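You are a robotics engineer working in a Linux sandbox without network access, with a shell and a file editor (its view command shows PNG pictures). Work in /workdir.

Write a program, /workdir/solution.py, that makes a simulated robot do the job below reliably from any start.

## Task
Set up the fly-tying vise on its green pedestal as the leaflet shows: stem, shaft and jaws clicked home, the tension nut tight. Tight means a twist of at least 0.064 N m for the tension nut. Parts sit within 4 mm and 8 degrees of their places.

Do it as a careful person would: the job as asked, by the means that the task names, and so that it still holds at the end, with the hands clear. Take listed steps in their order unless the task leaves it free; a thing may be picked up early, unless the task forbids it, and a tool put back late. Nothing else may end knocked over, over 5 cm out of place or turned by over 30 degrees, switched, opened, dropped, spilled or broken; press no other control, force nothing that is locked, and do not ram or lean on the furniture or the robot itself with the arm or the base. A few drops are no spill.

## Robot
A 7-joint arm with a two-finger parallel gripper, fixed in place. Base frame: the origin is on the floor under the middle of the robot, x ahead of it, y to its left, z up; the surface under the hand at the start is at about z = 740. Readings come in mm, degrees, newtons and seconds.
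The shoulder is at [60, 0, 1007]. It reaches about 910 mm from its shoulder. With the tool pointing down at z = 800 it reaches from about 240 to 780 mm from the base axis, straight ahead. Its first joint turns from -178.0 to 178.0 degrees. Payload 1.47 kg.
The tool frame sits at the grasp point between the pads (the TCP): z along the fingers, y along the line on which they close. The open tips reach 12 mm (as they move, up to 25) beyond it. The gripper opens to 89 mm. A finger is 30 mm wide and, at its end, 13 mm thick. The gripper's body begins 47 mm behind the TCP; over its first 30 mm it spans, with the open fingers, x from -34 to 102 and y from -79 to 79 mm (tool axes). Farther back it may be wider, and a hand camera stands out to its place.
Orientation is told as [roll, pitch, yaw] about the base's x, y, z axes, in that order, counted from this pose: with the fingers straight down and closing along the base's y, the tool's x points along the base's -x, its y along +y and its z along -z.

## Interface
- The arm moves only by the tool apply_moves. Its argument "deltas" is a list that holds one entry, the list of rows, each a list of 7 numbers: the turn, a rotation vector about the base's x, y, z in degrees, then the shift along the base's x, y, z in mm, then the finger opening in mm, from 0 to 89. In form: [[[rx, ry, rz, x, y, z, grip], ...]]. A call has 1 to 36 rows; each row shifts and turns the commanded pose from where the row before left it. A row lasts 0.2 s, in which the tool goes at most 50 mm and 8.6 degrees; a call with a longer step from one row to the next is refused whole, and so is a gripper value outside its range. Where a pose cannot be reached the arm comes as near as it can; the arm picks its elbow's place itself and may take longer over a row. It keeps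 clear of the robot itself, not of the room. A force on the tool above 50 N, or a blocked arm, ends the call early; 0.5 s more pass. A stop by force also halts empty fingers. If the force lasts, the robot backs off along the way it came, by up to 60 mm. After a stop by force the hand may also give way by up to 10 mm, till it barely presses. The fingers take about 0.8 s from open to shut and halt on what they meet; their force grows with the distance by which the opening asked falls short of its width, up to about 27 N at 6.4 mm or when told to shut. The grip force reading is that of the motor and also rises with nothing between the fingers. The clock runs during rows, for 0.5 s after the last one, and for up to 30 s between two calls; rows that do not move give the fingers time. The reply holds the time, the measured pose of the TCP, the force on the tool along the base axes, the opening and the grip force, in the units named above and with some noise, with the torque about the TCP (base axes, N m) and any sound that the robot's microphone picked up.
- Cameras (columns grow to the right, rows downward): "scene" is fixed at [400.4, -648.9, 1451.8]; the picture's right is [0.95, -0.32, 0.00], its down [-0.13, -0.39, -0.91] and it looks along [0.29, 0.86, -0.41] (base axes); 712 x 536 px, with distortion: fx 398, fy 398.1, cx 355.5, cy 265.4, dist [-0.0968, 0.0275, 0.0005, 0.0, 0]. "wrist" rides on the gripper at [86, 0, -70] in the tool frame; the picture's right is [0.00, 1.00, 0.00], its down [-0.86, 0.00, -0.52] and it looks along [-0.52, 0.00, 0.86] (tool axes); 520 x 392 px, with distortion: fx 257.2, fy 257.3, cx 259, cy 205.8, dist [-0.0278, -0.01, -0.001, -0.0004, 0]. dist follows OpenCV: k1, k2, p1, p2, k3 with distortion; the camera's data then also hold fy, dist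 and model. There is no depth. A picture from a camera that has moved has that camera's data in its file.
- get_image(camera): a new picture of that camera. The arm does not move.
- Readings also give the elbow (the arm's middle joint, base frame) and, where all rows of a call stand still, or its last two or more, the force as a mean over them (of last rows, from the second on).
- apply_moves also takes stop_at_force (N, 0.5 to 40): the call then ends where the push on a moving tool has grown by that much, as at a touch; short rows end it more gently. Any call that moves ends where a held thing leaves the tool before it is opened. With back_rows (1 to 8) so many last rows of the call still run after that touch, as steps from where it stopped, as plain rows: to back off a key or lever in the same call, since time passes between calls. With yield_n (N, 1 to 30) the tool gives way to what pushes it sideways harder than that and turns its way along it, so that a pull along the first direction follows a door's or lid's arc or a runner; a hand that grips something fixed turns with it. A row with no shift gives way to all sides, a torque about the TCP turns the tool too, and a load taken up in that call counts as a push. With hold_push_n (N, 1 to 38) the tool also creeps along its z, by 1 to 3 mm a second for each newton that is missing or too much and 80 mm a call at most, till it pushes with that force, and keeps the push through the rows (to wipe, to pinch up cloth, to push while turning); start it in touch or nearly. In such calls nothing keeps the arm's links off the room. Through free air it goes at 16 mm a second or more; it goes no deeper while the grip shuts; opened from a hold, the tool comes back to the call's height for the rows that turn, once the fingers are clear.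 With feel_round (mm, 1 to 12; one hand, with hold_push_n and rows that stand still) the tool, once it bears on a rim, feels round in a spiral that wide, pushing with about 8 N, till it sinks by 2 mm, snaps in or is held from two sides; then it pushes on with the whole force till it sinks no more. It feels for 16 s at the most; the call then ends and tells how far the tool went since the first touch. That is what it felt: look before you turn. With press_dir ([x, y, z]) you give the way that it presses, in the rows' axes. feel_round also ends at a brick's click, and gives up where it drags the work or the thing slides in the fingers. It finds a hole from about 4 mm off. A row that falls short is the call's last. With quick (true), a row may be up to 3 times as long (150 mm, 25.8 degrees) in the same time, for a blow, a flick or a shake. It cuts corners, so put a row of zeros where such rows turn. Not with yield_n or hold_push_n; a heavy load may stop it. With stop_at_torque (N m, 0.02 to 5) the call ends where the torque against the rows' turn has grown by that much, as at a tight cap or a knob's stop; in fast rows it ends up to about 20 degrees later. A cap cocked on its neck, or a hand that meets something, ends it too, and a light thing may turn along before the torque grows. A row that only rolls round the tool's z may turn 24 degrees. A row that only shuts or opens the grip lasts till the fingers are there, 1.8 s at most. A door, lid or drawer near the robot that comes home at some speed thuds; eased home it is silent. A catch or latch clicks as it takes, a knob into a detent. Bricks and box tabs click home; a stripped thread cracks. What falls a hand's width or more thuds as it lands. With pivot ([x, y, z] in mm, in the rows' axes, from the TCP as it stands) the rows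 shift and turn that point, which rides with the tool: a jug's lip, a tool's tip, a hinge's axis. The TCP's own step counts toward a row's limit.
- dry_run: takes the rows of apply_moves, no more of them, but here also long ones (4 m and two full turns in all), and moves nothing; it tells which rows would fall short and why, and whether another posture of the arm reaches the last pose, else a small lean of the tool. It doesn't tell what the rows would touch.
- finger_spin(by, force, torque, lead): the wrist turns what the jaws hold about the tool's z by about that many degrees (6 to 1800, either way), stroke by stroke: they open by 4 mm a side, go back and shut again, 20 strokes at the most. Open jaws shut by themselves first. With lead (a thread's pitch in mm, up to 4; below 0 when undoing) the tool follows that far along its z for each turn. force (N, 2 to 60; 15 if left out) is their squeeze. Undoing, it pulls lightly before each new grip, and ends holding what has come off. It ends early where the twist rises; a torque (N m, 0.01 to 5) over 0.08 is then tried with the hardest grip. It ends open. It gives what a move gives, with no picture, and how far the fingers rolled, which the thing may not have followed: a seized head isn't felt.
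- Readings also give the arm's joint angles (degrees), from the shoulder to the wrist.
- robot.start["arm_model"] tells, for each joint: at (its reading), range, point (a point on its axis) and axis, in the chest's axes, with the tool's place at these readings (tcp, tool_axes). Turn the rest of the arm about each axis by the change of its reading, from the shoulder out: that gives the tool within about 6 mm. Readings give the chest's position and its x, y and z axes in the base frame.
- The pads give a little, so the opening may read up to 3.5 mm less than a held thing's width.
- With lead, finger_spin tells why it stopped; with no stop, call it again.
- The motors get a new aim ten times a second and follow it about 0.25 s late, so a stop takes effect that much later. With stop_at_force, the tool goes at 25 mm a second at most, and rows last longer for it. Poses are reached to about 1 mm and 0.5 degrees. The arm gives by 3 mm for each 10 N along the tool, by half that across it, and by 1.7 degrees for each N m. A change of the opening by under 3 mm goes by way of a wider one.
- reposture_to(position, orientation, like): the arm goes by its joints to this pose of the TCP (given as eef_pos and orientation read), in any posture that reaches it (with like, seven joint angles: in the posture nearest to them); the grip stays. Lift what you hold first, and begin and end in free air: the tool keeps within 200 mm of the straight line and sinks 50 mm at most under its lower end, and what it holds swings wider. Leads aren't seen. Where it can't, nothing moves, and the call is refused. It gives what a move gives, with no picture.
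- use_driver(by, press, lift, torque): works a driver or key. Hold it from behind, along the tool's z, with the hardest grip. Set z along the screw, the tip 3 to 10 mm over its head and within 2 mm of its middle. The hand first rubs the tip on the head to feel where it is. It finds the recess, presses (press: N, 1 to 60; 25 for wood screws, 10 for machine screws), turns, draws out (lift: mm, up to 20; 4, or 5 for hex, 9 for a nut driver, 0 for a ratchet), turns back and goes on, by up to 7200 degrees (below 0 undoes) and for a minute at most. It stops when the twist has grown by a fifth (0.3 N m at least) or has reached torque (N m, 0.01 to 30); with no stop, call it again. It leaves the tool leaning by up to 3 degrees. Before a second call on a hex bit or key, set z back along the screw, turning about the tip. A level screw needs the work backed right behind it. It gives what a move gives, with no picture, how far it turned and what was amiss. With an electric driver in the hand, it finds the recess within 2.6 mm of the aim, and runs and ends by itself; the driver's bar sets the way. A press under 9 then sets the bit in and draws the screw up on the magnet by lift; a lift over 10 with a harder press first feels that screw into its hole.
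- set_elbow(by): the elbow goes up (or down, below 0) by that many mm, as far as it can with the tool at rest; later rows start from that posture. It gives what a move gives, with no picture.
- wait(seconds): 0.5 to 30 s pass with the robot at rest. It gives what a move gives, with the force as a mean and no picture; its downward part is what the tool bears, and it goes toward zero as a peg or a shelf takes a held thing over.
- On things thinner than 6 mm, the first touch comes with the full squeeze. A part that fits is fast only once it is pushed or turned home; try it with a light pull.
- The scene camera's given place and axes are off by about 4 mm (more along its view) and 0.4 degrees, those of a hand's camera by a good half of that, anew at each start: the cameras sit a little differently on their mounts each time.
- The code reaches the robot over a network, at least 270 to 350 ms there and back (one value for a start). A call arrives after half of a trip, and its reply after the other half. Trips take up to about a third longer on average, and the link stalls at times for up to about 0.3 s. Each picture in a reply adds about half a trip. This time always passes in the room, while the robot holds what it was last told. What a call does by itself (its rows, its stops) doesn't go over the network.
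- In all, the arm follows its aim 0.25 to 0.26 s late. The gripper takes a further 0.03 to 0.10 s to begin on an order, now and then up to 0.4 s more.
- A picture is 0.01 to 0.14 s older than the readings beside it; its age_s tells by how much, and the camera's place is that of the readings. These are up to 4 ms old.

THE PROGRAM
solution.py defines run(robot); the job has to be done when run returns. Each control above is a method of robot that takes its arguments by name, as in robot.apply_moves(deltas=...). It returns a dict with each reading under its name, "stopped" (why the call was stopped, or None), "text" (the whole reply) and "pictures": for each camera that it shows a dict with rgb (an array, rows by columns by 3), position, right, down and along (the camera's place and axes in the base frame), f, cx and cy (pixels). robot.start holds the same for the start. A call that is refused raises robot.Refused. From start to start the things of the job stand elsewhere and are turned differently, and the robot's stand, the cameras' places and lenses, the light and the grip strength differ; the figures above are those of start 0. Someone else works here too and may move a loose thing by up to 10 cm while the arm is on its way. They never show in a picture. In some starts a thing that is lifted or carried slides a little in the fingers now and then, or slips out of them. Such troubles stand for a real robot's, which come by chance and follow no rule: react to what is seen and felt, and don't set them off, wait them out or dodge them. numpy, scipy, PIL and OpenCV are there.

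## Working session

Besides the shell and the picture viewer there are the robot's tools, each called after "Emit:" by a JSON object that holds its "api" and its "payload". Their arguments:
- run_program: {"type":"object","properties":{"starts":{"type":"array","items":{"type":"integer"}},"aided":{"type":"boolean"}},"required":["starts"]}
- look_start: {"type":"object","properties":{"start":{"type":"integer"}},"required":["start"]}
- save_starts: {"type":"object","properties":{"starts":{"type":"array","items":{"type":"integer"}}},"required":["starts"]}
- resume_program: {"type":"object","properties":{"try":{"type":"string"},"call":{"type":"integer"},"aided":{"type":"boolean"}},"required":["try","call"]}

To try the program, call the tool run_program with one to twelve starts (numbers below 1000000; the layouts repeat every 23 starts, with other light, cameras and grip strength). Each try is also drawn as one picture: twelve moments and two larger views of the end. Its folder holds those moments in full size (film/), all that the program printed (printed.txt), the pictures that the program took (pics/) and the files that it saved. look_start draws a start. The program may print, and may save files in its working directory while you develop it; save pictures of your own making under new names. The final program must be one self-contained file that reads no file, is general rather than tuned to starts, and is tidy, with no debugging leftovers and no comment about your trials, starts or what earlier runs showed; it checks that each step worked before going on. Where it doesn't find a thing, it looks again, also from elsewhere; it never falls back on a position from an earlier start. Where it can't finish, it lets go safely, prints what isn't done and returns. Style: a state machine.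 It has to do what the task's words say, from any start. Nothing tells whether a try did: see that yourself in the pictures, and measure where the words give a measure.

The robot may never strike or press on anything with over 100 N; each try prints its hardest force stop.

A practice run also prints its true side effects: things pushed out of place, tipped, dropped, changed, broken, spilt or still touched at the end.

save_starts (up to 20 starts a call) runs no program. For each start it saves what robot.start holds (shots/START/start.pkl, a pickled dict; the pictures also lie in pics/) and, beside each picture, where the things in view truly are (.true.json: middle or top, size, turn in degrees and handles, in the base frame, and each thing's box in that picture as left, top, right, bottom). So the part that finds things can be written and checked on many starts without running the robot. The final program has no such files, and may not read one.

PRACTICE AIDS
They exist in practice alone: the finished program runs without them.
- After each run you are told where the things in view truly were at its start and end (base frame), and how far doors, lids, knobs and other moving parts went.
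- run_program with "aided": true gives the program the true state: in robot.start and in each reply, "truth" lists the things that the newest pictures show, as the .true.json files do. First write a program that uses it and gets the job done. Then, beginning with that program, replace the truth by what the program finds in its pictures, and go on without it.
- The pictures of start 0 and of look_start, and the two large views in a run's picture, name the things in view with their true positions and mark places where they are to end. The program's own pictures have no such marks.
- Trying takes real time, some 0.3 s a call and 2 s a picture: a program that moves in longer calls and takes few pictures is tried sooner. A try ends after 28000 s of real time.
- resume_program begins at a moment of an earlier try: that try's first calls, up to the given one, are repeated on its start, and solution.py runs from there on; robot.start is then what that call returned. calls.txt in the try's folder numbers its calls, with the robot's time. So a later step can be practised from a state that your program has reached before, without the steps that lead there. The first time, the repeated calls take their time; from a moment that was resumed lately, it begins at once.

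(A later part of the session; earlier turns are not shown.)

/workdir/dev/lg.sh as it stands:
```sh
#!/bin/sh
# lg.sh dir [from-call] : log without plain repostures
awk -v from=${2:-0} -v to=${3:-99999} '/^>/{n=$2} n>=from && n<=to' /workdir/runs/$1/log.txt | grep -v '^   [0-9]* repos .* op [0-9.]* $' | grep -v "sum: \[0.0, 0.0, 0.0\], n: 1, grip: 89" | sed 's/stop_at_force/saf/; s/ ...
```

```bash
cd /workdir && cat src/d_parts.py && cat dev/res.sh dev/s.sh dev/build.py
```

```text
# ---------------------------------------------------------------------------
# The kit. Places on the vise are given in the pedestal's frame: its origin is
# on the table under its middle, x runs to the socket's end, and the pegs are
# on the side of -y.
# ---------------------------------------------------------------------------

TABLE = 740.0
BOARD_SIDE, BOARD_TOP = 250.0, 8.0
PEDESTAL_SIZE = vec(170, 110, 16)
SOCKET = vec(50, 18, 37.6)
RED_PEG, YELLOW_PEG, RING = vec(-22, -33.7, 16), vec(18, -33.7, 16), vec(-62.4, -31.8, 16)
STEM_FOOT = vec(50, 18, 16)
AXLE = STEM_FOOT + (0, 0, 164)
LEVEL = frame(X, Z)
CUP_HEIGHT, CUP_BORE = 32, 7.4


@dataclass
class Pinch:
    """A way to hold a part: the pads close along across, on the stretch from
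    start to end, and the hand likes to come along approach."""
    start: tuple
    end: tuple
    across: np.ndarray
    width: float
    approach: np.ndarray
    cost: float = 0.0
    least: float = 5.0          # how much of the stretch the pads must cover


@dataclass(eq=False)
class Part:
    name: str
    colour: str                 # what shows at its mark
    shape: Shape
    goal: np.ndarray            # its pose on the vise
    way: np.ndarray             # the direction in which it goes on
    depth: float                # its travel from first touch to home
    pinches: list
    spins: int = 1              # how many turns about its z leave it the same
    flip: np.ndarray = None     # the half turn that leaves it the same
    base: str = "pedestal"      # what it sits on
    spare: float = None         # if set, it goes on with the hand on its axis and the tips so far from its face

    @cached_property
    def mark(self):
        """The place by which it is looked for."""
        return self.shape.bounds[0].mean(0) if self.shape.radius > 30 else self.shape.middle

    @cached_property
    def twins(self):
        """The turns that leave it the same."""
        spun = [turn(Z, 360 * k / self.spins) for k in range(self.spins)]
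        return spun if self.flip is None else spun + [self.flip @ twin for twin in spun]

    @cached_property
    def ups(self):
        """For each way in which it can rest on a level surface, its axis that points up."""
        shape = self.shape
        weight = np.average(shape.bounds.mean(1), 0, np.prod(np.ptp(shape.bounds, axis=1), 1))
        hull, found = ConvexHull(shape.cloud), [Z]
        for corners, plane in zip(shape.cloud[hull.simplices], hull.equations):
            if np.linalg.lstsq((corners - weight).T, plane[:3], rcond=None)[0].min() > -1e-6 and all(
                    angle_between(twin[:3, :3] @ up, -plane[:3]) > 15 for up in found for twin in self.twins):
                found.append(-plane[:3])
        return found


def slab(shape, x0, x1, width, z0, z1, **options):
    return shape.box(((x0 + x1) / 2, 0, (z0 + z1) / 2), (x1 - x0, width, z1 - z0), **options)


def upright(radius, bore, height):
    return Shape().tube((0, 0, 0), (0, 0, height), radius, bore)


def round_pinch(radius, low, high):
    return Pinch((0, 0, low), (0, 0, high), Y, 2 * radius, -Z, 0, min(0.4 * (high - low) - 1, 7))


def hub_pinches(radius, height, across):
    return [Pinch((0, 0, 0), (0, 0, height), heading(across + angle), 2 * radius, -Z, abs(angle) / 60)
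            for angle in (0, 22, -22, 45, -45)]


def ring_part(name, colour, radius, bore, height, goal, way, depth, base, spare=None):
    return Part(name, colour, upright(radius, bore, height), goal, way, depth, [round_pinch(radius, 0, height)],
                12, turn(X, 180, (0, 0, height / 2)), base, spare)


def spool(colour, peg):
    shape = Shape().tube((0, 0, 27), (0, 0, 29), 10.8, 3.2).tube((0, 0, 0), (0, 0, 2), 10.8, 3.2)
    shape.rod((0, 0, 2), (0, 0, 27), 10)
    return Part(colour + " spool", colour, shape, shift(peg), -Z, 20, [round_pinch(10.3, 0, 29)], 12, turn(X, 180, (0, 0, 14.5)))


def cup():
    shape = Shape().rod((0, 0, 0), CUP_HEIGHT * Z, 9.3, rims="se").circle(CUP_HEIGHT * Z, Z, CUP_BORE)
    return Part("stacker cup", "yellow", shape, shift(RING), -Z, 7.5, [round_pinch(9.3, 10, CUP_HEIGHT)], 12)


def funnel():
    shape = Shape().rod((0, 0, 24), (0, 0, 36), 10.7, rims="se").circle((0, 0, 36), Z, 8.8)
    shape.rod((0, 0, 0), (0, 0, 24), 6.95, rims="s")
    return Part("stacker funnel", "pale", shape, shift(RING + 8 * Z), -Z, 24, [round_pinch(10.7, 24, 36)], 12)


def stem():
    shape = Shape(2).box((0, 0, 10), (8.6, 8.6, 20)).rod((0, 0, 20), (0, 0, 60.2), 6.3, rims="se")
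    shape.rod((0, 0, 60.2), (0, 0, 135.1), 4.66, rims="e")
    shape.spacing = 1
    shape.box((0, 0, 143.1), (6.4, 6.4, 16))
    pinches = [Pinch((0, 0, 110), (0, 0, 135), heading(a), 9.3, -Z, 0.1 * (a > 0), 12) for a in range(0, 90, 10)]
    return Part("stem", "any", shape, shift(STEM_FOOT), -Z, 20, pinches, 4)


def cradle():
    shape = upright(9.8, 5.2, 13.2)
    shape.spacing = 3
    shape.rod((-9.8, 0, 7.7), (-132, 0, 7.7), 2.1).rod((-142, 0, 17), (-142, 0, 81), 2.1)
    shape.rod((-132, 0, 7.7), (-142, 0, 17), 2.1, edges=False)
    for side in (-1, 1):
        shape.rod((-142, 0, 81), (-142, 14 * side, 92), 1.8)
    pinches = hub_pinches(9.8, 13.2, 90) + [Pinch((-142, 0, 60), (-142, 0, 85), X, 4.2, -Z, 2, 12),
                                            Pinch((-60, 0, 7.7), (-35, 0, 7.7), Y, 4.2, -Z, 2, 12),
                                            Pinch((-55, 0, 7.7), (-30, 0, 7.7), Z, 4.2, Y, 1, 12)]
    return Part("bobbin cradle", "black", shape, shift(STEM_FOOT + 70.2 * Z), -Z, 81, pinches, base="stem")


def sight_arm():
    shape = upright(9.85, 5.5, 13.4)
    shape.spacing = 2
    shape.rod((0, 9.85, 6.7), (0, 36, 6.7), 2.4).rod((-10, 45.4, 6.7), (-81.8, 45.4, 6.7), 2.4)
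    shape.rod((0, 36, 6.7), (-10, 45.4, 6.7), 2.4, edges=False).box((-99.4, 45.4, 11.8), (35, 10.6, 20.4))
    for side in (-1.85, 1.85):
        shape.line((-81.8, 45.4 + side, 22), (-116.9, 45.4 + side, 22))
    pinches = hub_pinches(9.85, 13.4, 0) + [Pinch((-108, 45.4, 13), (-84, 45.4, 13), Y, 10.6, -Z, 1.5, 12),
                                            Pinch((-108, 45.4, 12), (-84, 45.4, 12), Z, 20.4, Y, 2, 12)]
    return Part("sight arm", "red", shape, shift(STEM_FOOT + 99.9 * Z), -Z, 51, pinches, base="stem")


def plate():
    shape = Shape(3).box((0, 0, 31.3), (84.5, 2.4, 62.6))
    pinches = [Pinch((0, 0, 40), (0, 0, 62.6), Y, 2.4, -Z, 0, 12)]
    return Part("sight plate", "pale", shape, shift(STEM_FOOT + (-99.4, 45.4, 104.9)), -Z, 17, pinches, 2,
                turn(X, 180, (0, 0, 31.3)), "sight arm")


def head():
    shape = Shape().rod((-15.6, 0, 0), (-11, 0, 0), 12.8, rims="se").circle((-15.6, 0, 0), X, 4.5)
    shape.rod((-11, 0, 0), (13.7, 0, 0), 10.85, rims="se").circle((13.7, 0, 0), X, 5.3)
    slab(shape, -8.4, 8.4, 16.8, -29, -9.5)
    pinches = [Pinch((-1, 0, -9), (-1, 0, 9), X, 29.3, -Z, 0.2, 12), Pinch((-4, 0, 0), (13, 0, 0), Y, 21.7, -Z, 0, 12)]
    return Part("head", "any", shape, shift(AXLE), -Z, 16, pinches, base="stem")


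def shaft():
    shape = slab(Shape(), -33.5, -18.9, 14.7, -37.7, -23.1).square((-33.5, 0, -30.4), X, 9)
    slab(shape, -18.9, -10.5, 9, -37.7, 7.2)
    shape.rod((-9.7, 0, 0), (0, 0, 0), 7.7, rims="se").rod((0, 0, 0), (34, 0, 0), 3.9, rims="e")
    slab(shape, 34, 43.4, 5.6, -2.8, 2.8).rod((43.4, 0, 0), (51.5, 0, 0), 2.3)
    pinches = [Pinch((-22, 0, -27), (-6, 0, 0), Y, 15.2, -Z, 0, 15),
               Pinch((-33, 0, -30.4), (-20, 0, -30.4), Z, 14.6, Y, 0.5, 10)]
    pinches += [Pinch((-9.7, 0, 0), (0, 0, 0), rotation(X * roll) @ Y, 15.4, rotation(X * roll) @ -Z,
                      0.3 + abs(roll) / 60, 8) for roll in (12, -12, 22, -22, 32, -32)]
    return Part("shaft", "any", shape, shift(AXLE - 15.6 * X), X, 51.5, pinches, base="head")


def crank():
    shape = Shape().box((0, 0, 0), (17.8, 17.8, 9.4)).square((0, 0, 4.7), Z, 7.4).square((0, 0, -4.7), Z, 7.4)
    shape.rod((8.9, 0, 0), (50.4, 0, 0), 2.3).rod((50.4, 0, 0), (55.9, 0, 0), 3.3, 6.3)
    shape.rod((55.9, 0, 0), (62, 0, 0), 6.3).rod((62, 0, 0), (68.1, 0, 0), 6.3, 3.3)
    pinches = [Pinch((0, 0, -4.7), (0, 0, 4.7), Y, 17.8, -Z, 0, 3.5),
               Pinch((53, 0, 0), (65, 0, 0), Y, 12.6, -Z, 2.5, 8)]
    return Part("crank", "black", shape, pose(AXLE + 22.6 * X, LEVEL), -X, 18, pinches, 1, turn(X, 180), "shaft")


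def jaw():
    shape = slab(slab(Shape(), -5.9, 0, 10.6, -5.3, 5.3), 0, 14, 7.5, -3.75, 3.75)
    shape.rod((-4, 0, 0), (-26.4, 0, 15.2), 5.85, rims="e").rod((-26.4, 0, 15.2), (-45.8, 0, 28.4), 4.5, 0.7, edges=False)
    shape.rod((-19, -10, 9), (-1, -10.5, -2), 1.7, edges=False)
    up = vec(0.563, 0, 0.827)
    for i, j in ((1, 1), (1, -1), (-1, 1), (-1, -1)):
        shape.line(vec(-26.4, 0, 15.2) + 4.45 * i * Y + 4.25 * j * up, vec(-45.8, 0, 28.4) + i * Y + 1.2 * j * up)
    pinches = [Pinch((-8, -3.1, 1), (-27, -3.1, 13), Y, 17.9, -Z, 0, 21),
               Pinch((-10, 0, 4.1), (-26, 0, 15), up, 11.7, Y, 0.5, 12)]
    return Part("jaws", "black", shape, shift(AXLE + (-49.1, 0, -30.4)), X, 14, pinches, base="shaft")


PARTS = {part.name: part for part in (
    spool("red", RED_PEG), spool("yellow", YELLOW_PEG), cup(), funnel(), stem(),
    ring_part("stop collar", "yellow", 10.65, 5.65, 10, shift(STEM_FOOT + 60.2 * Z), -Z, 91, "stem"),
    cradle(),
    ring_part("spacer sleeve", "pale", 7.9, 4.95, 15.5, shift(STEM_FOOT + 84.4 * Z), -Z, 67, "stem"),
    sight_arm(), plate(), head(), shaft(),
    ring_part("washer", "blue", 9.8, 4.2, 4, pose(AXLE + 13.7 * X, LEVEL), -X, 22, "shaft", 1.2),
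    crank(),
    ring_part("tension nut", "pale", 10.65, 3.8, 10, pose(AXLE + 28.6 * X, LEVEL), -X, 7.3, "shaft", 3),
    jaw())}


def pedestal_shape():
    length, width, height = PEDESTAL_SIZE
    shape = Shape(1.5).box((0, 0, height / 2), PEDESTAL_SIZE, edges=False)
    shape.box((*SOCKET[:2], (height + SOCKET[2]) / 2), (21.8, 21.8, SOCKET[2] - height)).square(SOCKET, Z, 10.7)
    for peg in (RED_PEG, YELLOW_PEG):
        shape.rod(peg, peg + 17.7 * Z, 2.85, rims="s").rod(peg + 17.7 * Z, peg + 19.5 * Z, 2.85, 1.4, edges=False)
    shape.tube(RING, RING + 7 * Z, 12.8, 10)
    shape.spacing = 5
    return shape.loop([(a * (length / 2 - 1), b * (width / 2 - 1), height - 1)
                       for a, b in ((1, 1), (1, -1), (-1, -1), (-1, 1))])


def board_shape(pegs, blocks):
    """A board with its top at z = 0: pegs as x, y, radius, blocks as x, y, size."""
    half = BOARD_SIDE / 2
    shape = Shape(6).loop([(half, half, 0), (half, -half, 0), (-half, -half, 0), (-half, half, 0)])
    shape.cloud = shape.creases[:, :3]
    shape.spacing = 2
    for x, y, radius in pegs:
        shape.rod((x, y, 0), (x, y, 8), radius, rims="e")
    for x, y, size in blocks:
        shape.box((x, y, size[2] / 2), size)
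    return shape


PEDESTAL = pedestal_shape()
BOARDS = {
    "stem board": board_shape([(95.5, 27, 4.5), (96, -34, 4.5), (96, -95.5, 4.5), (34.5, -96, 4.5), (-36.5, -96, 3),
                               (-92.5, -96, 3)],
                              [(-95, 94.5, (23.5, 23.5, 20.5)), (-20.5, 104.6, (62, 12, 10))]),
    "head board": board_shape([(-90, -38, 6), (60, -29.5, 6), (60, 25.5, 3.5), (-61, -97, 13), (10, -96.5, 11.5),
                               (-36.6, -40, 6)],
                              [(-20.5, 14.6, (18.8, 18, 17.5)), (49.2, 84.6, (10, 25, 33)), (7, 84.6, (14, 25, 9))]),
}
# The boards' holders: where a part sits in one, and how far it is drawn out before it can be lifted.
HOLDERS = {"stem": ("stem board", shift(-95, 94.5, 0), 0), "sight plate": ("stem board", shift(-20.5, 104.6, 0), 0),
           "head": ("head board", shift(-87, 84.5, 29), 0), "shaft": ("head board", shift(33, 84.8, 37.6), 0),
           "tension nut": ("head board", shift(-36.6, -40, 8.5), 0), "jaws": ("head board", shift(-34.3, 14.5, 8.3), 19)}


def leaflet_shape():
    """The leaflet on its stand, from the middle of its lower edge; it leans back along y."""
    shape = Shape(10)
    shape.box((0, 1, 148.5), (420, 2, 297), at=turn(X, -30))
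    shape.cloud = np.array([(x, s / 2, s * 0.866) for x in range(-210, 211, 12) for s in range(0, 301, 12)], float)
    return shape


LEAFLET = leaflet_shape()
CLICKING = ("stem", "shaft", "jaws")
CUP, NUT = "stacker cup", "tension nut"
# Where the parts that swing about the stem are taken to turn them: the finger tips' place and the width there.
TILLERS = {"bobbin cradle": (vec(-142, 0, 84), 31.6), "sight arm": (vec(-99.4, 45.4, 11), 10.6),
           "sight plate": (vec(0, 0, 50), 2.4)}
#!/bin/sh
# res.sh [checkpoint [stop]] : dev build
cd /workdir/dev; sed "s|^RESUME=None; STOP=None|RESUME=$( [ -n "$1" ] && [ "$1" != - ] && echo "'/workdir/runs/$1.pkl'" || echo None); STOP=$( [ -n "$2" ] && echo "'$2'" || echo None)|" hook.py > /tmp/hook_built.py; python build.py /tmp/hook_built.py; grep "^RESUME" ../solution.py
#!/bin/sh
# s.sh dir [from] [to]: brief log
W=${W:-190} /workdir/dev/lg.sh "$@" | grep -v "n: 1, grip\|push: 1,\|^> .* \(choose\|aim\|plan\|let_go\|carry\|take\|find\|check\|put_on\|recover\|inspect\) \|saf: [58].*op [0-9.]* \(left.*\] \)\?$\|saf: 4.*op [0-9.]* $\|slid False\|measure [a-z ]* 0.[4-9].* 1$\|saf: 2,.*in row 1\|lay_down\|saf: 3.*op [0-9.]* \(stopped in row 2.*\)\?$\|measure pedestal 0.[5-9]\|wait {" | awk '{k=$2 $3 $4; if($1 ~ /^[0-9]+$/ && k==p){c++; if(c>3){last=$0; next}} else {if(c>3) print "  ..",last; c=0} p=k; print}' | sed 's/  */ /g; s/the force on the tool changed by as much as was asked/touch/'
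"""build.py [extra files...] : concatenates src/*.py (+ extras) into solution.py"""
import sys,glob
def source(extra=()):
    return '\n\n'.join(open(f).read().rstrip('\n')+'\n' for f in sorted(glob.glob('/workdir/src/*.py'))+list(extra))
def load(g):
    for f in sorted(glob.glob('/workdir/src/*.py')): exec(compile(open(f).read(),f,'exec'),g)
if __name__=='__main__':
    open('/workdir/solution.py','w').write(source(sys.argv[1:]))
```

```bash
cd /workdir && cat src/e_arm.py src/f_plan.py
```

```text
# ---------------------------------------------------------------------------
# The robot's controls.
# ---------------------------------------------------------------------------

CREEP = 1.3     # how far a gentle push goes in one row


class Setback(Exception):
    """A step that did not work out and may be tried again."""


class NoWay(Setback):
    """A move that could not begin."""


def floats(values):
    return [float(value) for value in values]


class Arm:
    def __init__(self, robot):
        self.robot = robot
        self.mount = CAMERA_MOUNT.copy()
        self.grip = min(WIDE_OPEN, robot.start["opening"])
        self.clicks = 0
        self.note(robot.start)

    def note(self, reply, aim=None, trust=0.0):
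        """Takes in a reply. The tool's pose is a blend of the joint angles, the
        pose reading and, as far as it is trusted, the pose that was asked for."""
        self.stopped = reply["stopped"] or ""
        self.joints = vec(*reply["joint angles"])
        self.opening = reply["opening"]
        self.clicks += "snap" in reply["text"]
        axes = Rotation.from_euler("xyz", reply["orientation"], degrees=True).as_matrix() @ TOOL_DOWN
        self.tool = blend(forward(self.joints)[0], pose(reply["eef_pos"], axes), 0.2)
        self.aim = self.tool if aim is None or self.stopped else aim
        if gap(self.tool, self.aim)[0] < 1.5:
            self.tool = blend(self.tool, self.aim, trust)
        if "left the tool" in self.stopped:
            raise Setback("it slipped out of the fingers")

    def rows(self, row, count, **options):
        return self.robot.apply_moves(deltas=[[floats([*row, self.grip])] * int(count)], **options)

    def jump(self, joints):
        """Goes to a posture by the joints."""
        aim = forward(joints)[0]
        angles = Rotation.from_matrix(aim[:3, :3] @ TOOL_DOWN).as_euler("xyz", degrees=True)
        try:
            reply = self.robot.reposture_to(position=floats(aim[:3, 3]), orientation=floats(angles),
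                                            like=floats(joints))
        except self.robot.Refused as refusal:
            raise NoWay(f"the arm refused a move ({refusal})")
        self.note(reply, aim, 0.7)
        if self.stopped:
            raise Setback(f"a move was stopped ({self.stopped})")
        if np.abs(forward(self.joints)[1] - forward(joints)[1]).max() > 40:
            raise Setback("the arm took another posture")

    def move(self, target, step, force):
        """Goes straight to a pose in rows of that length. Tells whether it got
        there without meeting that force."""
        distance, twist = gap(self.aim, target)
        count = min(36, int(max(distance / step, twist / 2)) + 1)
        row = np.r_[rotvec(target @ inverse(self.aim)), target[:3, 3] - self.aim[:3, 3]] / count
        self.note(self.rows(row, count, stop_at_force=force), target, 0.3)
        return not self.stopped

    def push(self, way, force, length, **options):
        """Creeps along way for about that length, with no more than that force."""
        count = np.clip(length / CREEP + 3, 4, 36)
        self.note(self.rows(np.zeros(6), count, press_dir=floats(way), hold_push_n=force, **options))

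    def spin(self, angle, torque):
        """Screws on what is between the fingers. Tells whether it got that tight."""
        self.note(self.robot.finger_spin(by=angle, force=15, torque=torque, lead=1))
        self.grip = min(self.opening, WIDE_OPEN)
        return "torque asked for" in self.stopped

    def fingers(self, opening):
        opening = float(np.clip(opening, 0, WIDE_OPEN))
        if abs(opening - self.grip) > 0.5:
            self.grip = opening
            self.note(self.rows(np.zeros(6), 1), self.aim, 0.3)

    def rest(self):
        self.note(self.robot.wait(seconds=0.5))

    def look(self):
        shot = self.robot.get_image(camera="wrist")["pictures"]["wrist"]
        return Picture(shot, self.tool, self.mount, self.opening)
# ---------------------------------------------------------------------------
# What stands where, and moves and views that keep clear of it.
# ---------------------------------------------------------------------------

OPEN_MARGINS = vec(1.5, 1.5, 1.5, 1.5, 4, 4, 5, 5, 5, 5)    # for each of the hand's boxes
SHUT_MARGINS = vec(0.2, 0.2, 0.2, 0.2, 1, 1, 4, 4, 4, 4)
FINGER_PLAY = 9.0
LIFT = 45.0
BEHIND = -45.0      # the elbow stays ahead of this, clear of the robot's stand


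class World:
    def __init__(self):
        self.shapes, self.poses = {}, {}
        self.mounted = []               # the parts that are on the pedestal
        self.floor = TABLE              # the hand stays above this
        self.border = np.zeros((0, 3))  # points round the known part of the table
        self.cloth = None               # the table's colour
        self.handled = set()            # the parts that the hand has taken
        self.blanks = []                # parts, and places where they only seemed to be
        self.cache = {}

    def copy(self):
        other = copy.copy(self)
        other.shapes, other.poses, other.mounted = dict(self.shapes), dict(self.poses), list(self.mounted)
        other.cache = {}
        return other

    def without(self, name):
        if name not in self.cache:
            other = self.copy()
            other.drop(name)
            self.cache[name] = other
        return self.cache[name]

    def put(self, name, shape, at):
        self.shapes[name], self.poses[name] = shape, at
        self.cache = {}

    def drop(self, name):
        self.shapes.pop(name, None), self.poses.pop(name, None)
        self.mounted = [other for other in self.mounted if other != name]
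        self.cache = {}

    def mount(self, name, at):
        self.drop(name)
        self.put(name, PARTS[name].shape, at)
        self.mounted.append(name)

    def move_pedestal(self, at):
        motion = at @ inverse(self.poses["pedestal"])
        for name in ["pedestal"] + self.mounted:
            self.put(name, self.shapes[name], motion @ self.poses[name])

    def goal(self, part):
        """The part's place and its way there, going by the thing that it sits on."""
        vise = self.poses[part.base]
        if part.base != "pedestal":
            vise = vise @ inverse(PARTS[part.base].goal)
        return vise @ part.goal, vise[:3, :3] @ part.way

    def in_holder(self, name):
        if name not in HOLDERS or name not in self.poses:
            return False
        board, seat, _ = HOLDERS[name]
        middle = PARTS[name].shape.middle
        return norm(apply(self.poses[name], middle) - apply(self.poses[board] @ seat, middle)) < 8

    def pull(self, name):
        """The move that frees a part of its holder."""
        return -HOLDERS[name][2] * self.poses[name][:3, 0] if self.in_holder(name) else np.zeros(3)

    def cloud(self, skip=()):
        if skip not in self.cache:
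            clouds = [apply(self.poses[name], shape.cloud) for name, shape in self.shapes.items() if name not in skip]
            self.cache[skip] = np.vstack(clouds + [np.zeros((1, 3))])
        return self.cache[skip]

    def level(self, points, grow=0.0):
        """The height of what lies under each point: table, board or pedestal."""
        heights = np.full(len(points), self.floor)
        slabs = [(name, vec(BOARD_SIDE, BOARD_SIDE), BOARD_TOP) for name in BOARDS]
        for name, size, top in slabs + [("pedestal", PEDESTAL_SIZE[:2], PEDESTAL_SIZE[2])]:
            if name in self.poses:
                over = (np.abs(apply(inverse(self.poses[name]), points)[:, :2]) < size / 2 + grow).all(1)
                heights[over] = np.maximum(heights[over], TABLE + top)
        return heights

    def on_table(self, point):
        return cv2.pointPolygonTest(np.float32(self.border[:, :2]), floats(point[:2]), False) > 0

    def screens(self, point, skip=(), within=130):
        """The things near a point that may hide it."""
        return [(shape, self.poses[name]) for name, shape in self.shapes.items() if name not in skip
                and np.linalg.norm(apply(self.poses[name], shape.cloud) - point, axis=1).min() < within]

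    def box_room(self, at, boxes, margins):
        """How much farther than their margins the boxes are from all things."""
        corners = apply(at, box_corners(boxes).reshape(-1, 3))
        heights = (corners[:, 2] - self.level(corners, 1.0)).reshape(-1, 8).min(1)
        room = (heights - np.where(margins > 1.5, margins, 0.2)).min()
        if room >= 0:
            cloud = self.cloud()
            near = cloud[((cloud > corners.min(0) - 30) & (cloud < corners.max(0) + 30)).all(1)]
            if len(near):
                room = min(room, (box_distances(boxes, apply(inverse(at), near)).min(1) - margins).min())
        return min(room, 25.0)

    def hand_room(self, tool, opening, margins=OPEN_MARGINS):
        return self.box_room(tool, hand_boxes(opening), margins)

    def arm_room(self, joints):
        tool, (_, elbow, wrist, flange) = forward(joints)
        centres = np.array([elbow, (elbow + wrist) / 2, (elbow + 3 * wrist) / 4, wrist, flange,
                            flange - 55 * tool[:3, 2], flange - 110 * tool[:3, 2]])
        radii = vec(75, 65, 65, 75, 55, 55, 60)
        cloud = self.cloud()
        cloud = cloud[cloud[:, 2] > centres[:, 2].min() - 100]
        room = min((centres[:, 2] - radii - self.floor - 20).min(), elbow[0] - BEHIND)
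        if len(cloud):
            room = min(room, (np.linalg.norm(cloud - centres[:, None], axis=2).min(1) - radii).min())
        ends = np.vstack([centres[3:], apply(tool, [(0, 0, 0), (90, 0, -85)])])
        trunk = np.c_[ends[:, :2] - SHOULDER[:2], np.maximum(ends[:, 2] - SHOULDER[2] - 40, 0)]
        return min(room, np.linalg.norm(trunk, axis=1).min() - 175)

    def room(self, joints, opening, load=None):
        """Room of the arm and hand, and of a load given as (shape, pose in the hand)."""
        tool = forward(joints)[0]
        room = min(self.arm_room(joints) + 10, self.hand_room(tool, opening))
        if load and room >= 0:
            room = min(room, self.load_room(load[0], tool @ load[1]))
        return room

    def load_room(self, shape, at):
        return self.box_room(at, shape.bounds, np.full(len(shape.bounds), 2.0))

    def posture(self, tool, near=None, loyalty=400.0):
        """The best posture for a pose, and its cost; None if there is none."""
        options = postures(tool)
        if len(options):
            costs = strain(options)
            if near is not None:
                costs = costs + np.abs(options - near).max(1) / loyalty
            for k in np.argsort(costs)[:48:8]:
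                if self.arm_room(options[k]) >= 0:
                    return options[k], costs[k]
        return None

    def route(self, start, goal, opening, load=None):
        """Postures that lead from start to goal, farther out if need be."""
        def ways_out(joints):
            """Lengths and stops of the straight ways up, or back, from a posture."""
            tool, options = forward(joints)[0], [(0, [joints])]
            margin = min(self.room(joints, opening, load) - 2, 10)
            for way in [Z] + [-tool[:3, 2]] * int(tool[2, 2] > -0.97):
                stops = [joints]
                for length in (50, 110, 190):
                    found = self.posture(shift(length * way) @ tool, stops[-1], 20.0)
                    if not found or not passable(stops[-1], found[0], margin):
                        break
                    stops = stops + [found[0]]
                    options.append((length, stops))
            return options

        def passable(first, second, margin):
            ends = [self.room(joints, opening, load) - 3 for joints in (first, second)]
            count = int(np.abs(second - first).max() / 2.5) + 2
            shares = np.arange(1, count) / count
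            return all(self.room(first + (second - first) * share, opening, load)
                       >= min(margin, ends[0] + 120 * share, ends[1] + 120 * (1 - share))
                       for share in shares[np.argsort(np.arange(count - 1) % 4, kind="stable")])

        if passable(start, goal, 18):
            return stages([start, goal])
        ends = sorted(product(ways_out(start), ways_out(goal)), key=lambda pair: pair[0][0] + pair[1][0])
        middle = (start + goal) / 2
        home = vec(bearing(forward(start)[0][:3, 3] + forward(goal)[0][:3, 3] - 2 * SHOULDER), -15, 0, 85,
                   middle[4], 60, middle[6])
        for margin, via in product((18, 6), ([], [home])):
            for (_, first), (_, last) in ends:
                across = [first[-1], *via, last[-1]]
                if all(passable(a, b, margin) for a, b in zip(across, across[1:])):
                    return stages(first + via + last[::-1])
        raise NoWay("no clear way for the arm")

    def views(self, target, count, distance, start, skip, leans, load):
        """Postures from which the hand's camera sees a point from several sides."""
        options = []
        for side, lean in product(np.arange(0, 360, 30) + RANDOM.uniform(0, 30), leans):
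            for farther in (0, 20, 45, 75):
                tool = view_pose(target, side, lean, distance + farther)
                if all(self.hand_room(tool, opening) > 12 for opening in (WIDE_OPEN, 0)) and (
                        not load or self.load_room(load[0], tool @ load[1]) > 12):
                    found = self.posture(tool, start)
                    if found and found[1] < 4:
                        options.append((found[1] + farther / 50 + lean / 100, found[0],
                                        apply(tool, CAMERA_MOUNT[:3, 3])))
                    break
        screens = self.screens(target, skip)
        options = [(cost + 3 * any(shape.hides(apply(inverse(at), [target]), apply(inverse(at), eye), 3)[0]
                                   for shape, at in screens), joints, eye) for cost, joints, eye in options]
        chosen, eyes = [], []
        while options and len(chosen) < count:
            def merit(option):
                spread = min([angle_between(option[2] - target, eye - target) for eye in eyes] + [55])
                return spread / 18 - option[0]
            _, joints, eye = options.pop(max(range(len(options)), key=lambda k: merit(options[k])))
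            chosen.append(joints), eyes.append(eye)
        return sorted(chosen, key=lambda joints: joints[6], reverse=bool(start[6] > 0))


def view_pose(target, side, lean, distance):
    """The tool's pose with its camera on that side of the target, which it sees
    above the fingers."""
    axes = frame(-Z * np.cos(np.radians(lean)) - heading(side) * np.sin(np.radians(lean)), heading(side))
    return pose(target - axes @ (CAMERA_MOUNT[:3, 3] + distance * unit(vec(-0.22, 0, 1))), axes)


def survey_pose(reach, side, tilt):
    """The tool's pose for a picture from high above the table, tilted outward."""
    outward = heading(side)
    axes = frame(-Z * np.cos(np.radians(tilt)) + outward * np.sin(np.radians(tilt)), outward)
    eye = vec(*SHOULDER[:2], TABLE + 285 + 0.7 * tilt) + reach * outward
    return pose(eye - axes @ CAMERA_MOUNT[:3, 3], axes)
```

```bash
cd /workdir && cat dev/hook.py dev/q.py dev/ed.py dev/lg.sh; ls runs | tail -8
```

```text
import pickle, time, os, traceback, sys
np.set_printoptions(suppress=True,linewidth=200,precision=2)
TN={'red spool':'thread spool','yellow spool':'thread spool','stacker cup':'stacker cup','stacker funnel':'stacker funnel','stem':'vise stem','stop collar':'stop collar','bobbin cradle':'bobbin cradle','spacer sleeve':'spacer sleeve','sight arm':'sight plate arm','sight plate':'sight plate','head':'vise head','shaft':'rotary shaft','washer':'friction washer','crank':'crank handle','tension nut':'tension nut','jaws':'vise jaw','pedestal':'vise pedestal'}
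def L(*a):
    with open('log.txt','a') as f: print(*a,file=f)
def fmt(at): return '%s r%s'%(at[:3,3].round(1),rotvec(at).round(1))
def extra(reply):
    keys=('time_s','eef_pos','orientation','contact_force','moment','opening','gripper_force','joint angles','elbow','chest','mean force','joints allow','stops so far')
    return ' | '.join(l[:200] for l in reply['text'].split('\n') if l.strip() and not l.startswith(keys))
DRAW=[]
def snap(tag,shape,at,pictures,screens=(),S=300):
    ims=[]
    for p in pictures[:4]:
        _,uv,_=visible_edges(shape,at,p,screens)
        allv=p.project(apply(at,shape.cloud))[0]; allv=np.clip(allv,0,p.size)
        c=(allv.max(0)+allv.min(0))/2; k=S/((allv.max(0)-allv.min(0)).max()+60)
        M=np.array([[-k,0,S/2+k*c[0]],[0,-k,S/2+k*c[1]]]); im=cv2.warpAffine(p.rgb[:,:,::-1].copy(),M,(S,S),flags=cv2.INTER_CUBIC)
        im=(255*(im/255.)**.7).astype(np.uint8)
        for u in uv@M[:,:2].T+M[:,2]: cv2.circle(im,(int(u[0]*8),int(u[1]*8)),5,(0,255,0),-1,cv2.LINE_AA,3)
        cv2.putText(im,'%d %s'%(R.n,tag),(3,14),0,.45,(0,255,255),1); ims.append(im)
    cv2.imwrite('f%04d_%s.jpg'%(R.n,tag.replace(' ','_')),np.hstack(ims),[1,88])
class Recorder:
    def __init__(s,robot,n):
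        s.r=robot; s.start=robot.start; s.Refused=robot.Refused; s.n=n; s.last=[]; s.t=0
        if n: s.start=s.wait(seconds=.5)
    def __getattr__(s,name):
        def call(**k):
            try: d=getattr(s.r,name)(**k)
            except s.r.Refused as e: L('  ',s.n,name,'REFUSED',e,{x:np.round(y,1) for x,y in k.items() if x!='deltas'}); raise
            s.n+=1
            if d.get('truth'): s.last=d['truth']
            if name!='get_image':
                s.t=d['time_s']; e=extra(d)
                a={x:y for x,y in k.items() if x not in('deltas','press_dir')}
                if 'deltas' in k: a['sum']=np.array(k['deltas'][0])[:,3:6].sum(0).round(1).tolist(); a['n']=len(k['deltas'][0]); a['grip']=round(k['deltas'][0][-1][6],1)
                if name=='reposture_to':
                    a=''; er=np.abs(forward(vec(*d['joint angles']))[1]-forward(k['like'])[1]).max()
                    if er>12: e+=' ELBOW %.0f %s'%(er,np.round(k['like']))
                    if norm(vec(*d['contact_force']))>3.5: e+=' FORCE'
                if J.held is not None and J.transfer and not J.parking and name!='reposture_to':
                    axes=Rotation.from_euler("xyz",d["orientation"],degrees=True).as_matrix()@TOOL_DOWN
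                    o=(J.transfer.goal-blend(forward(vec(*d['joint angles']))[0],pose(d['eef_pos'],axes),.2)@J.held)[:3,3]; l=o@J.transfer.way
                    e='left %.1f side %s '%(l,(o-l*J.transfer.way).round(1))+e
                L('  ',s.n,name[:5],str(a).replace("'",''),'t',d['time_s'],d['eef_pos'],'F',d['contact_force'],'op',d['opening'],e)
            return d
        return call
def truth(name,at):
    if name not in TN or not R.last: return ''
    c=apply(at,(PARTS[name].shape if name in PARTS else PEDESTAL).middle); T=[t for t in R.last if t['name']==TN[name]]
    if not T: return 'no truth'
    t=min(T,key=lambda t:norm(c-t['centre'])); return 'err %s'%(c-t['centre']).round(1)
def dump(tag,pictures,**more):
    pickle.dump(([{k:v for k,v in q.__dict__.items() if k in('focal','centre','size','rgb','carrier','mount','opening')} for q in pictures],freeze(J),more),open('p%04d_%s.pkl'%(R.n,tag.replace(' ','_')),'wb'))
def freeze(J):
    w=J.world
    d={k:v for k,v in J.__dict__.items() if k in('ahead','last_seen','to_park','avoid','parking','turned','stale','fast','to_review')}; d['unchecked']=J.unchecked and J.unchecked.name
    return d,{k:v for k,v in w.__dict__.items() if k not in('shapes','cache')},J.arm.mount,J.arm.clicks
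def thaw(J,z):
    d,wd,mount,J.arm.clicks=z; J.__dict__.update(d); J.unchecked=PARTS.get(d.get('unchecked')); J.world.__dict__.update(wd); J.arm.mount[:]=mount
    J.world.shapes={n:PARTS[n].shape if n in PARTS else {**BOARDS,'pedestal':PEDESTAL,'leaflet':LEAFLET}[n] for n in J.world.poses}
_measure=Job.measure
def measure(s,name,guesses,spread,pictures):
    m=_measure(s,name,guesses,spread,pictures); shape=PARTS[name].shape if name in PARTS else s.world.shapes[name]
    rel=''
    if name in PARTS and STATE[0]!='take': g=s.world.poses['pedestal']; rel='rel %s r%s'%(((inverse(g)@m.at)[:3,3]-PARTS[name].goal[:3,3]).round(1),rotvec(inverse(g)@m.at@inverse(PARTS[name].goal)).round(1))
    L(' measure',name,'%.2f'%m.score,'moved',(m.at-guesses[0])[:3,3].round(1),rotvec(m.at@inverse(guesses[0])).round(1),rel,truth(name,m.at),len(pictures))
    if name!='pedestal' or m.score<.5: snap(STATE[0]+' '+name,shape,m.at,pictures,s.world.screens(apply(m.at,shape.middle),(name,)))
    if m.score<.36 and STATE[0]!='take': dump(STATE[0]+' '+name,pictures,guesses=guesses)
    return m
Job.measure=measure
_close=close_match
def close_match(part,world,pictures):
    m=_close(part,world,pictures); g=world.poses[part.name]
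    L(' close',part.name,'%.2f'%m.score,fmt(m.at),'moved',(apply(m.at,part.shape.middle)-apply(g,part.shape.middle)).round(1),'tilt %.0f'%angle_between(m.at[:3,2],Z),truth(part.name,m.at),len(pictures))
    snap('find '+part.name,part.shape,m.at,pictures,world.screens(apply(m.at,part.shape.middle),(part.name,)))
    if m.score<.45 or part.name==CUP: dump('find '+part.name,pictures)
    return m
_imp=Job.take_imprint
def take_imprint(s,picture):
    _imp(s,picture); s.ref=picture
Job.take_imprint=take_imprint
_slid=Job.slid
def slid(s):
    old,ref,imp,hang=s.held,s.ref,s.imprint,s.hanging; P=[]; sh=s.sight_held
    s.sight_held=lambda:(P.append(sh()),P[0])[1]
    try: r=_slid(s)
    finally: del s.sight_held
    T=[t for t in R.last if t['name']==TN[s.part.name]]; c=apply(s.arm.tool@s.held,s.part.shape.middle)
    tr=(s.arm.tool[:3,:3].T@(min(T,key=lambda t:norm(c-t['centre']))['centre']-c)).round(1) if T else ''
    mo=s.held@inverse(old); same=imp.agreement(np.eye(4),P[0])
    L(' slid',r,'true',tr,'%.2f'%same,*(('-> %.2f'%imp.agreement(mo,P[0]),(apply(mo,15*Z)-15*Z).round(1),rotvec(mo).round(1)) if r else ()))
    snap('held '+s.part.name,s.part.shape,s.held,[ref]+P)
    if r or same<.5: dump('held '+s.part.name,[ref]+P,old=old,hang=hang,tool=s.arm.tool)
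    return r
Job.slid=slid
_stock=take_stock
def take_stock(world,pictures,calibrate):
    if not calibrate or len(pictures)>16: dump('survey',pictures)
    _stock(world,pictures,calibrate); L(' stock',len(pictures),'missing',[n for n in PARTS if n not in world.poses],'leaflet' in world.poses)
_parts=find_parts
def find_parts(names,pictures,world,cells,any_way_up):
    if STATE[0]=='hunt': dump('hunt',pictures,cells=cells,names=names)
    _parts(names,pictures,world,cells,any_way_up)
    if STATE[0]=='hunt': L(' hunt',names,[fmt(world.poses[n]) for n in names if n in world.poses])
STATE=['']
def wrap_state(name):
    f=getattr(Job,name)
    def g(s):
        STATE[0]=name; c=time.process_time()
        if name in('choose','turn_pedestal') and s.held is None: pickle.dump(freeze(s),open('ck%04d.pkl'%R.n,'wb'))
        L('>',R.n,name,s.part and s.part.name,'cpu %.0f'%c)
        if name=='choose' and STOP and STOP in s.world.mounted and not s.unchecked: raise SystemExit
        try: r=f(s)
        except Setback as e: L('! SETBACK',R.n,name,s.part and s.part.name,e); raise
        if name=='calibrate': L(' mount',fmt(inverse(CAMERA_MOUNT)@s.arm.mount),'ped',fmt(s.world.poses['pedestal']),truth('pedestal',s.world.poses['pedestal']))
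        if name=='plan' and s.transfer: T=s.transfer; L(' plan','park' if s.parking else 'fit','g%.1f c%.1f'%(T.grasp.cost,T.cost),'lean %.0f/%.0f'%(angle_between((T.at@T.grasp.tool)[:3,2],-Z) if T.at is not None else -1,angle_between((T.goal@T.grasp.tool)[:3,2],-Z)),'short',T.short,'w',T.grasp.width,fmt(T.grasp.tool),'%.0fs'%(time.process_time()-c))
        if name=='turn_pedestal': L(' drags',''.join('S' if h is AT_SOCKET else 'R' for h,_ in s.drags),'park',s.to_park,'%.0fs'%(time.process_time()-c))
        return r
    g.__name__=name; setattr(Job,name,g)
for name in 'find_pedestal survey calibrate choose aim find hunt plan take carry lay_down put_on tighten let_go check regrip press_down straighten turn_pedestal drag recover inspect give_up finish'.split(): wrap_state(name)
RESUME=None; STOP=None
def run(robot):
    global R,J
    J=Job.__new__(Job); J.held=None
    R=Recorder(robot,int(RESUME[-8:-4]) if RESUME else 0); J.__init__(R); t=time.time()
    if RESUME:
        thaw(J,pickle.load(open(RESUME,'rb'))); J.find_pedestal=J.choose
    try: J.run()
    except SystemExit: pass
    except Exception: L(traceback.format_exc()); print(traceback.format_exc()[-900:])
    print('calls',R.n,'t %.0f cpu %.0f real %.0f'%(R.t,time.process_time(),time.time()-t))
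import sys,glob,pickle,time
src=''.join(open(f).read()+'\n' for f in sorted(glob.glob('/workdir/src/*.py')))
exec(compile(src,'src','exec'))
exec(open('/workdir/dev/hook.py').read().split('_measure=Job.measure')[0])
class Stub:
    Refused=KeyError
    start={'opening':89,'stopped':None,'joint angles':[0,0,0,90,0,90,0],'text':'','orientation':[0,0,0],'eef_pos':[400,0,1000]}
def load(f):
    z=pickle.load(open(f if f[0]=='/' else '/workdir/runs/'+f,'rb')); J=Job(Stub()); P=[]; more={}
    if len(z)==3:
        for d in z[0]:
            p=Picture.__new__(Picture); p.__dict__.update(d); p.maps={}; P.append(p)
        more=z[2]; z=z[1]
    thaw(J,z); return J,P,more
class R: n=0

import json
def shots(run,last,count):
    fs=sorted(glob.glob('/workdir/runs/%s/pics/*_wrist.png'%run),key=lambda f:int(f.split('/')[-1].split('_')[0]))
    fs=[f for f in fs if int(f.split('/')[-1].split('_')[0])<=last][-count:]
    return [Picture({**json.load(open(f[:-3]+'json')),'rgb':cv2.imread(f)[:,:,::-1].copy()}) for f in fs]
def sub(f,*pairs):
    f='/workdir/'+f; s=open(f).read()
    for a,b in zip(pairs[::2],pairs[1::2]):
        assert s.count(a)==1,(f,s.count(a),a[:70]); s=s.replace(a,b)
    open(f,'w').write(s)
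def method(name,text,f='src/j_job.py',indent='    '):
    import re
    f='/workdir/'+f; s=open(f).read()
    m=re.search(r'^%sdef %s\(.*?(?=^%s[^\s)]|^\S|\Z)'%(indent,name,indent),s,re.S|re.M); assert m,name
    old=m.group(0); tail=old[len(old.rstrip('\n')):]
    open(f,'w').write(s[:m.start()]+text.strip('\n')+tail+s[m.end():] if text else s[:m.start()]+s[m.end():])
def function(f,name,text): method(name,text,f,'')
#!/bin/sh
# lg.sh dir [from-call] : log without plain repostures
awk -v from=${2:-0} -v to=${3:-99999} '/^>/{n=$2} n>=from && n<=to' /workdir/runs/$1/log.txt | grep -v '^   [0-9]* repos .* op [0-9.]* $' | grep -v "sum: \[0.0, 0.0, 0.0\], n: 1, grip: 89" | sed 's/stop_at_force/saf/; s/sum: \[0.0, 0.0, 0.0\], //; s/the commanded pose is now the measured one//; s/hold_push_n/push/' | cut -c1-${W:-240}
036_start3
036_start5
036_start6
037_start3
038_start3
039_start3
039_start5
040_start3
```

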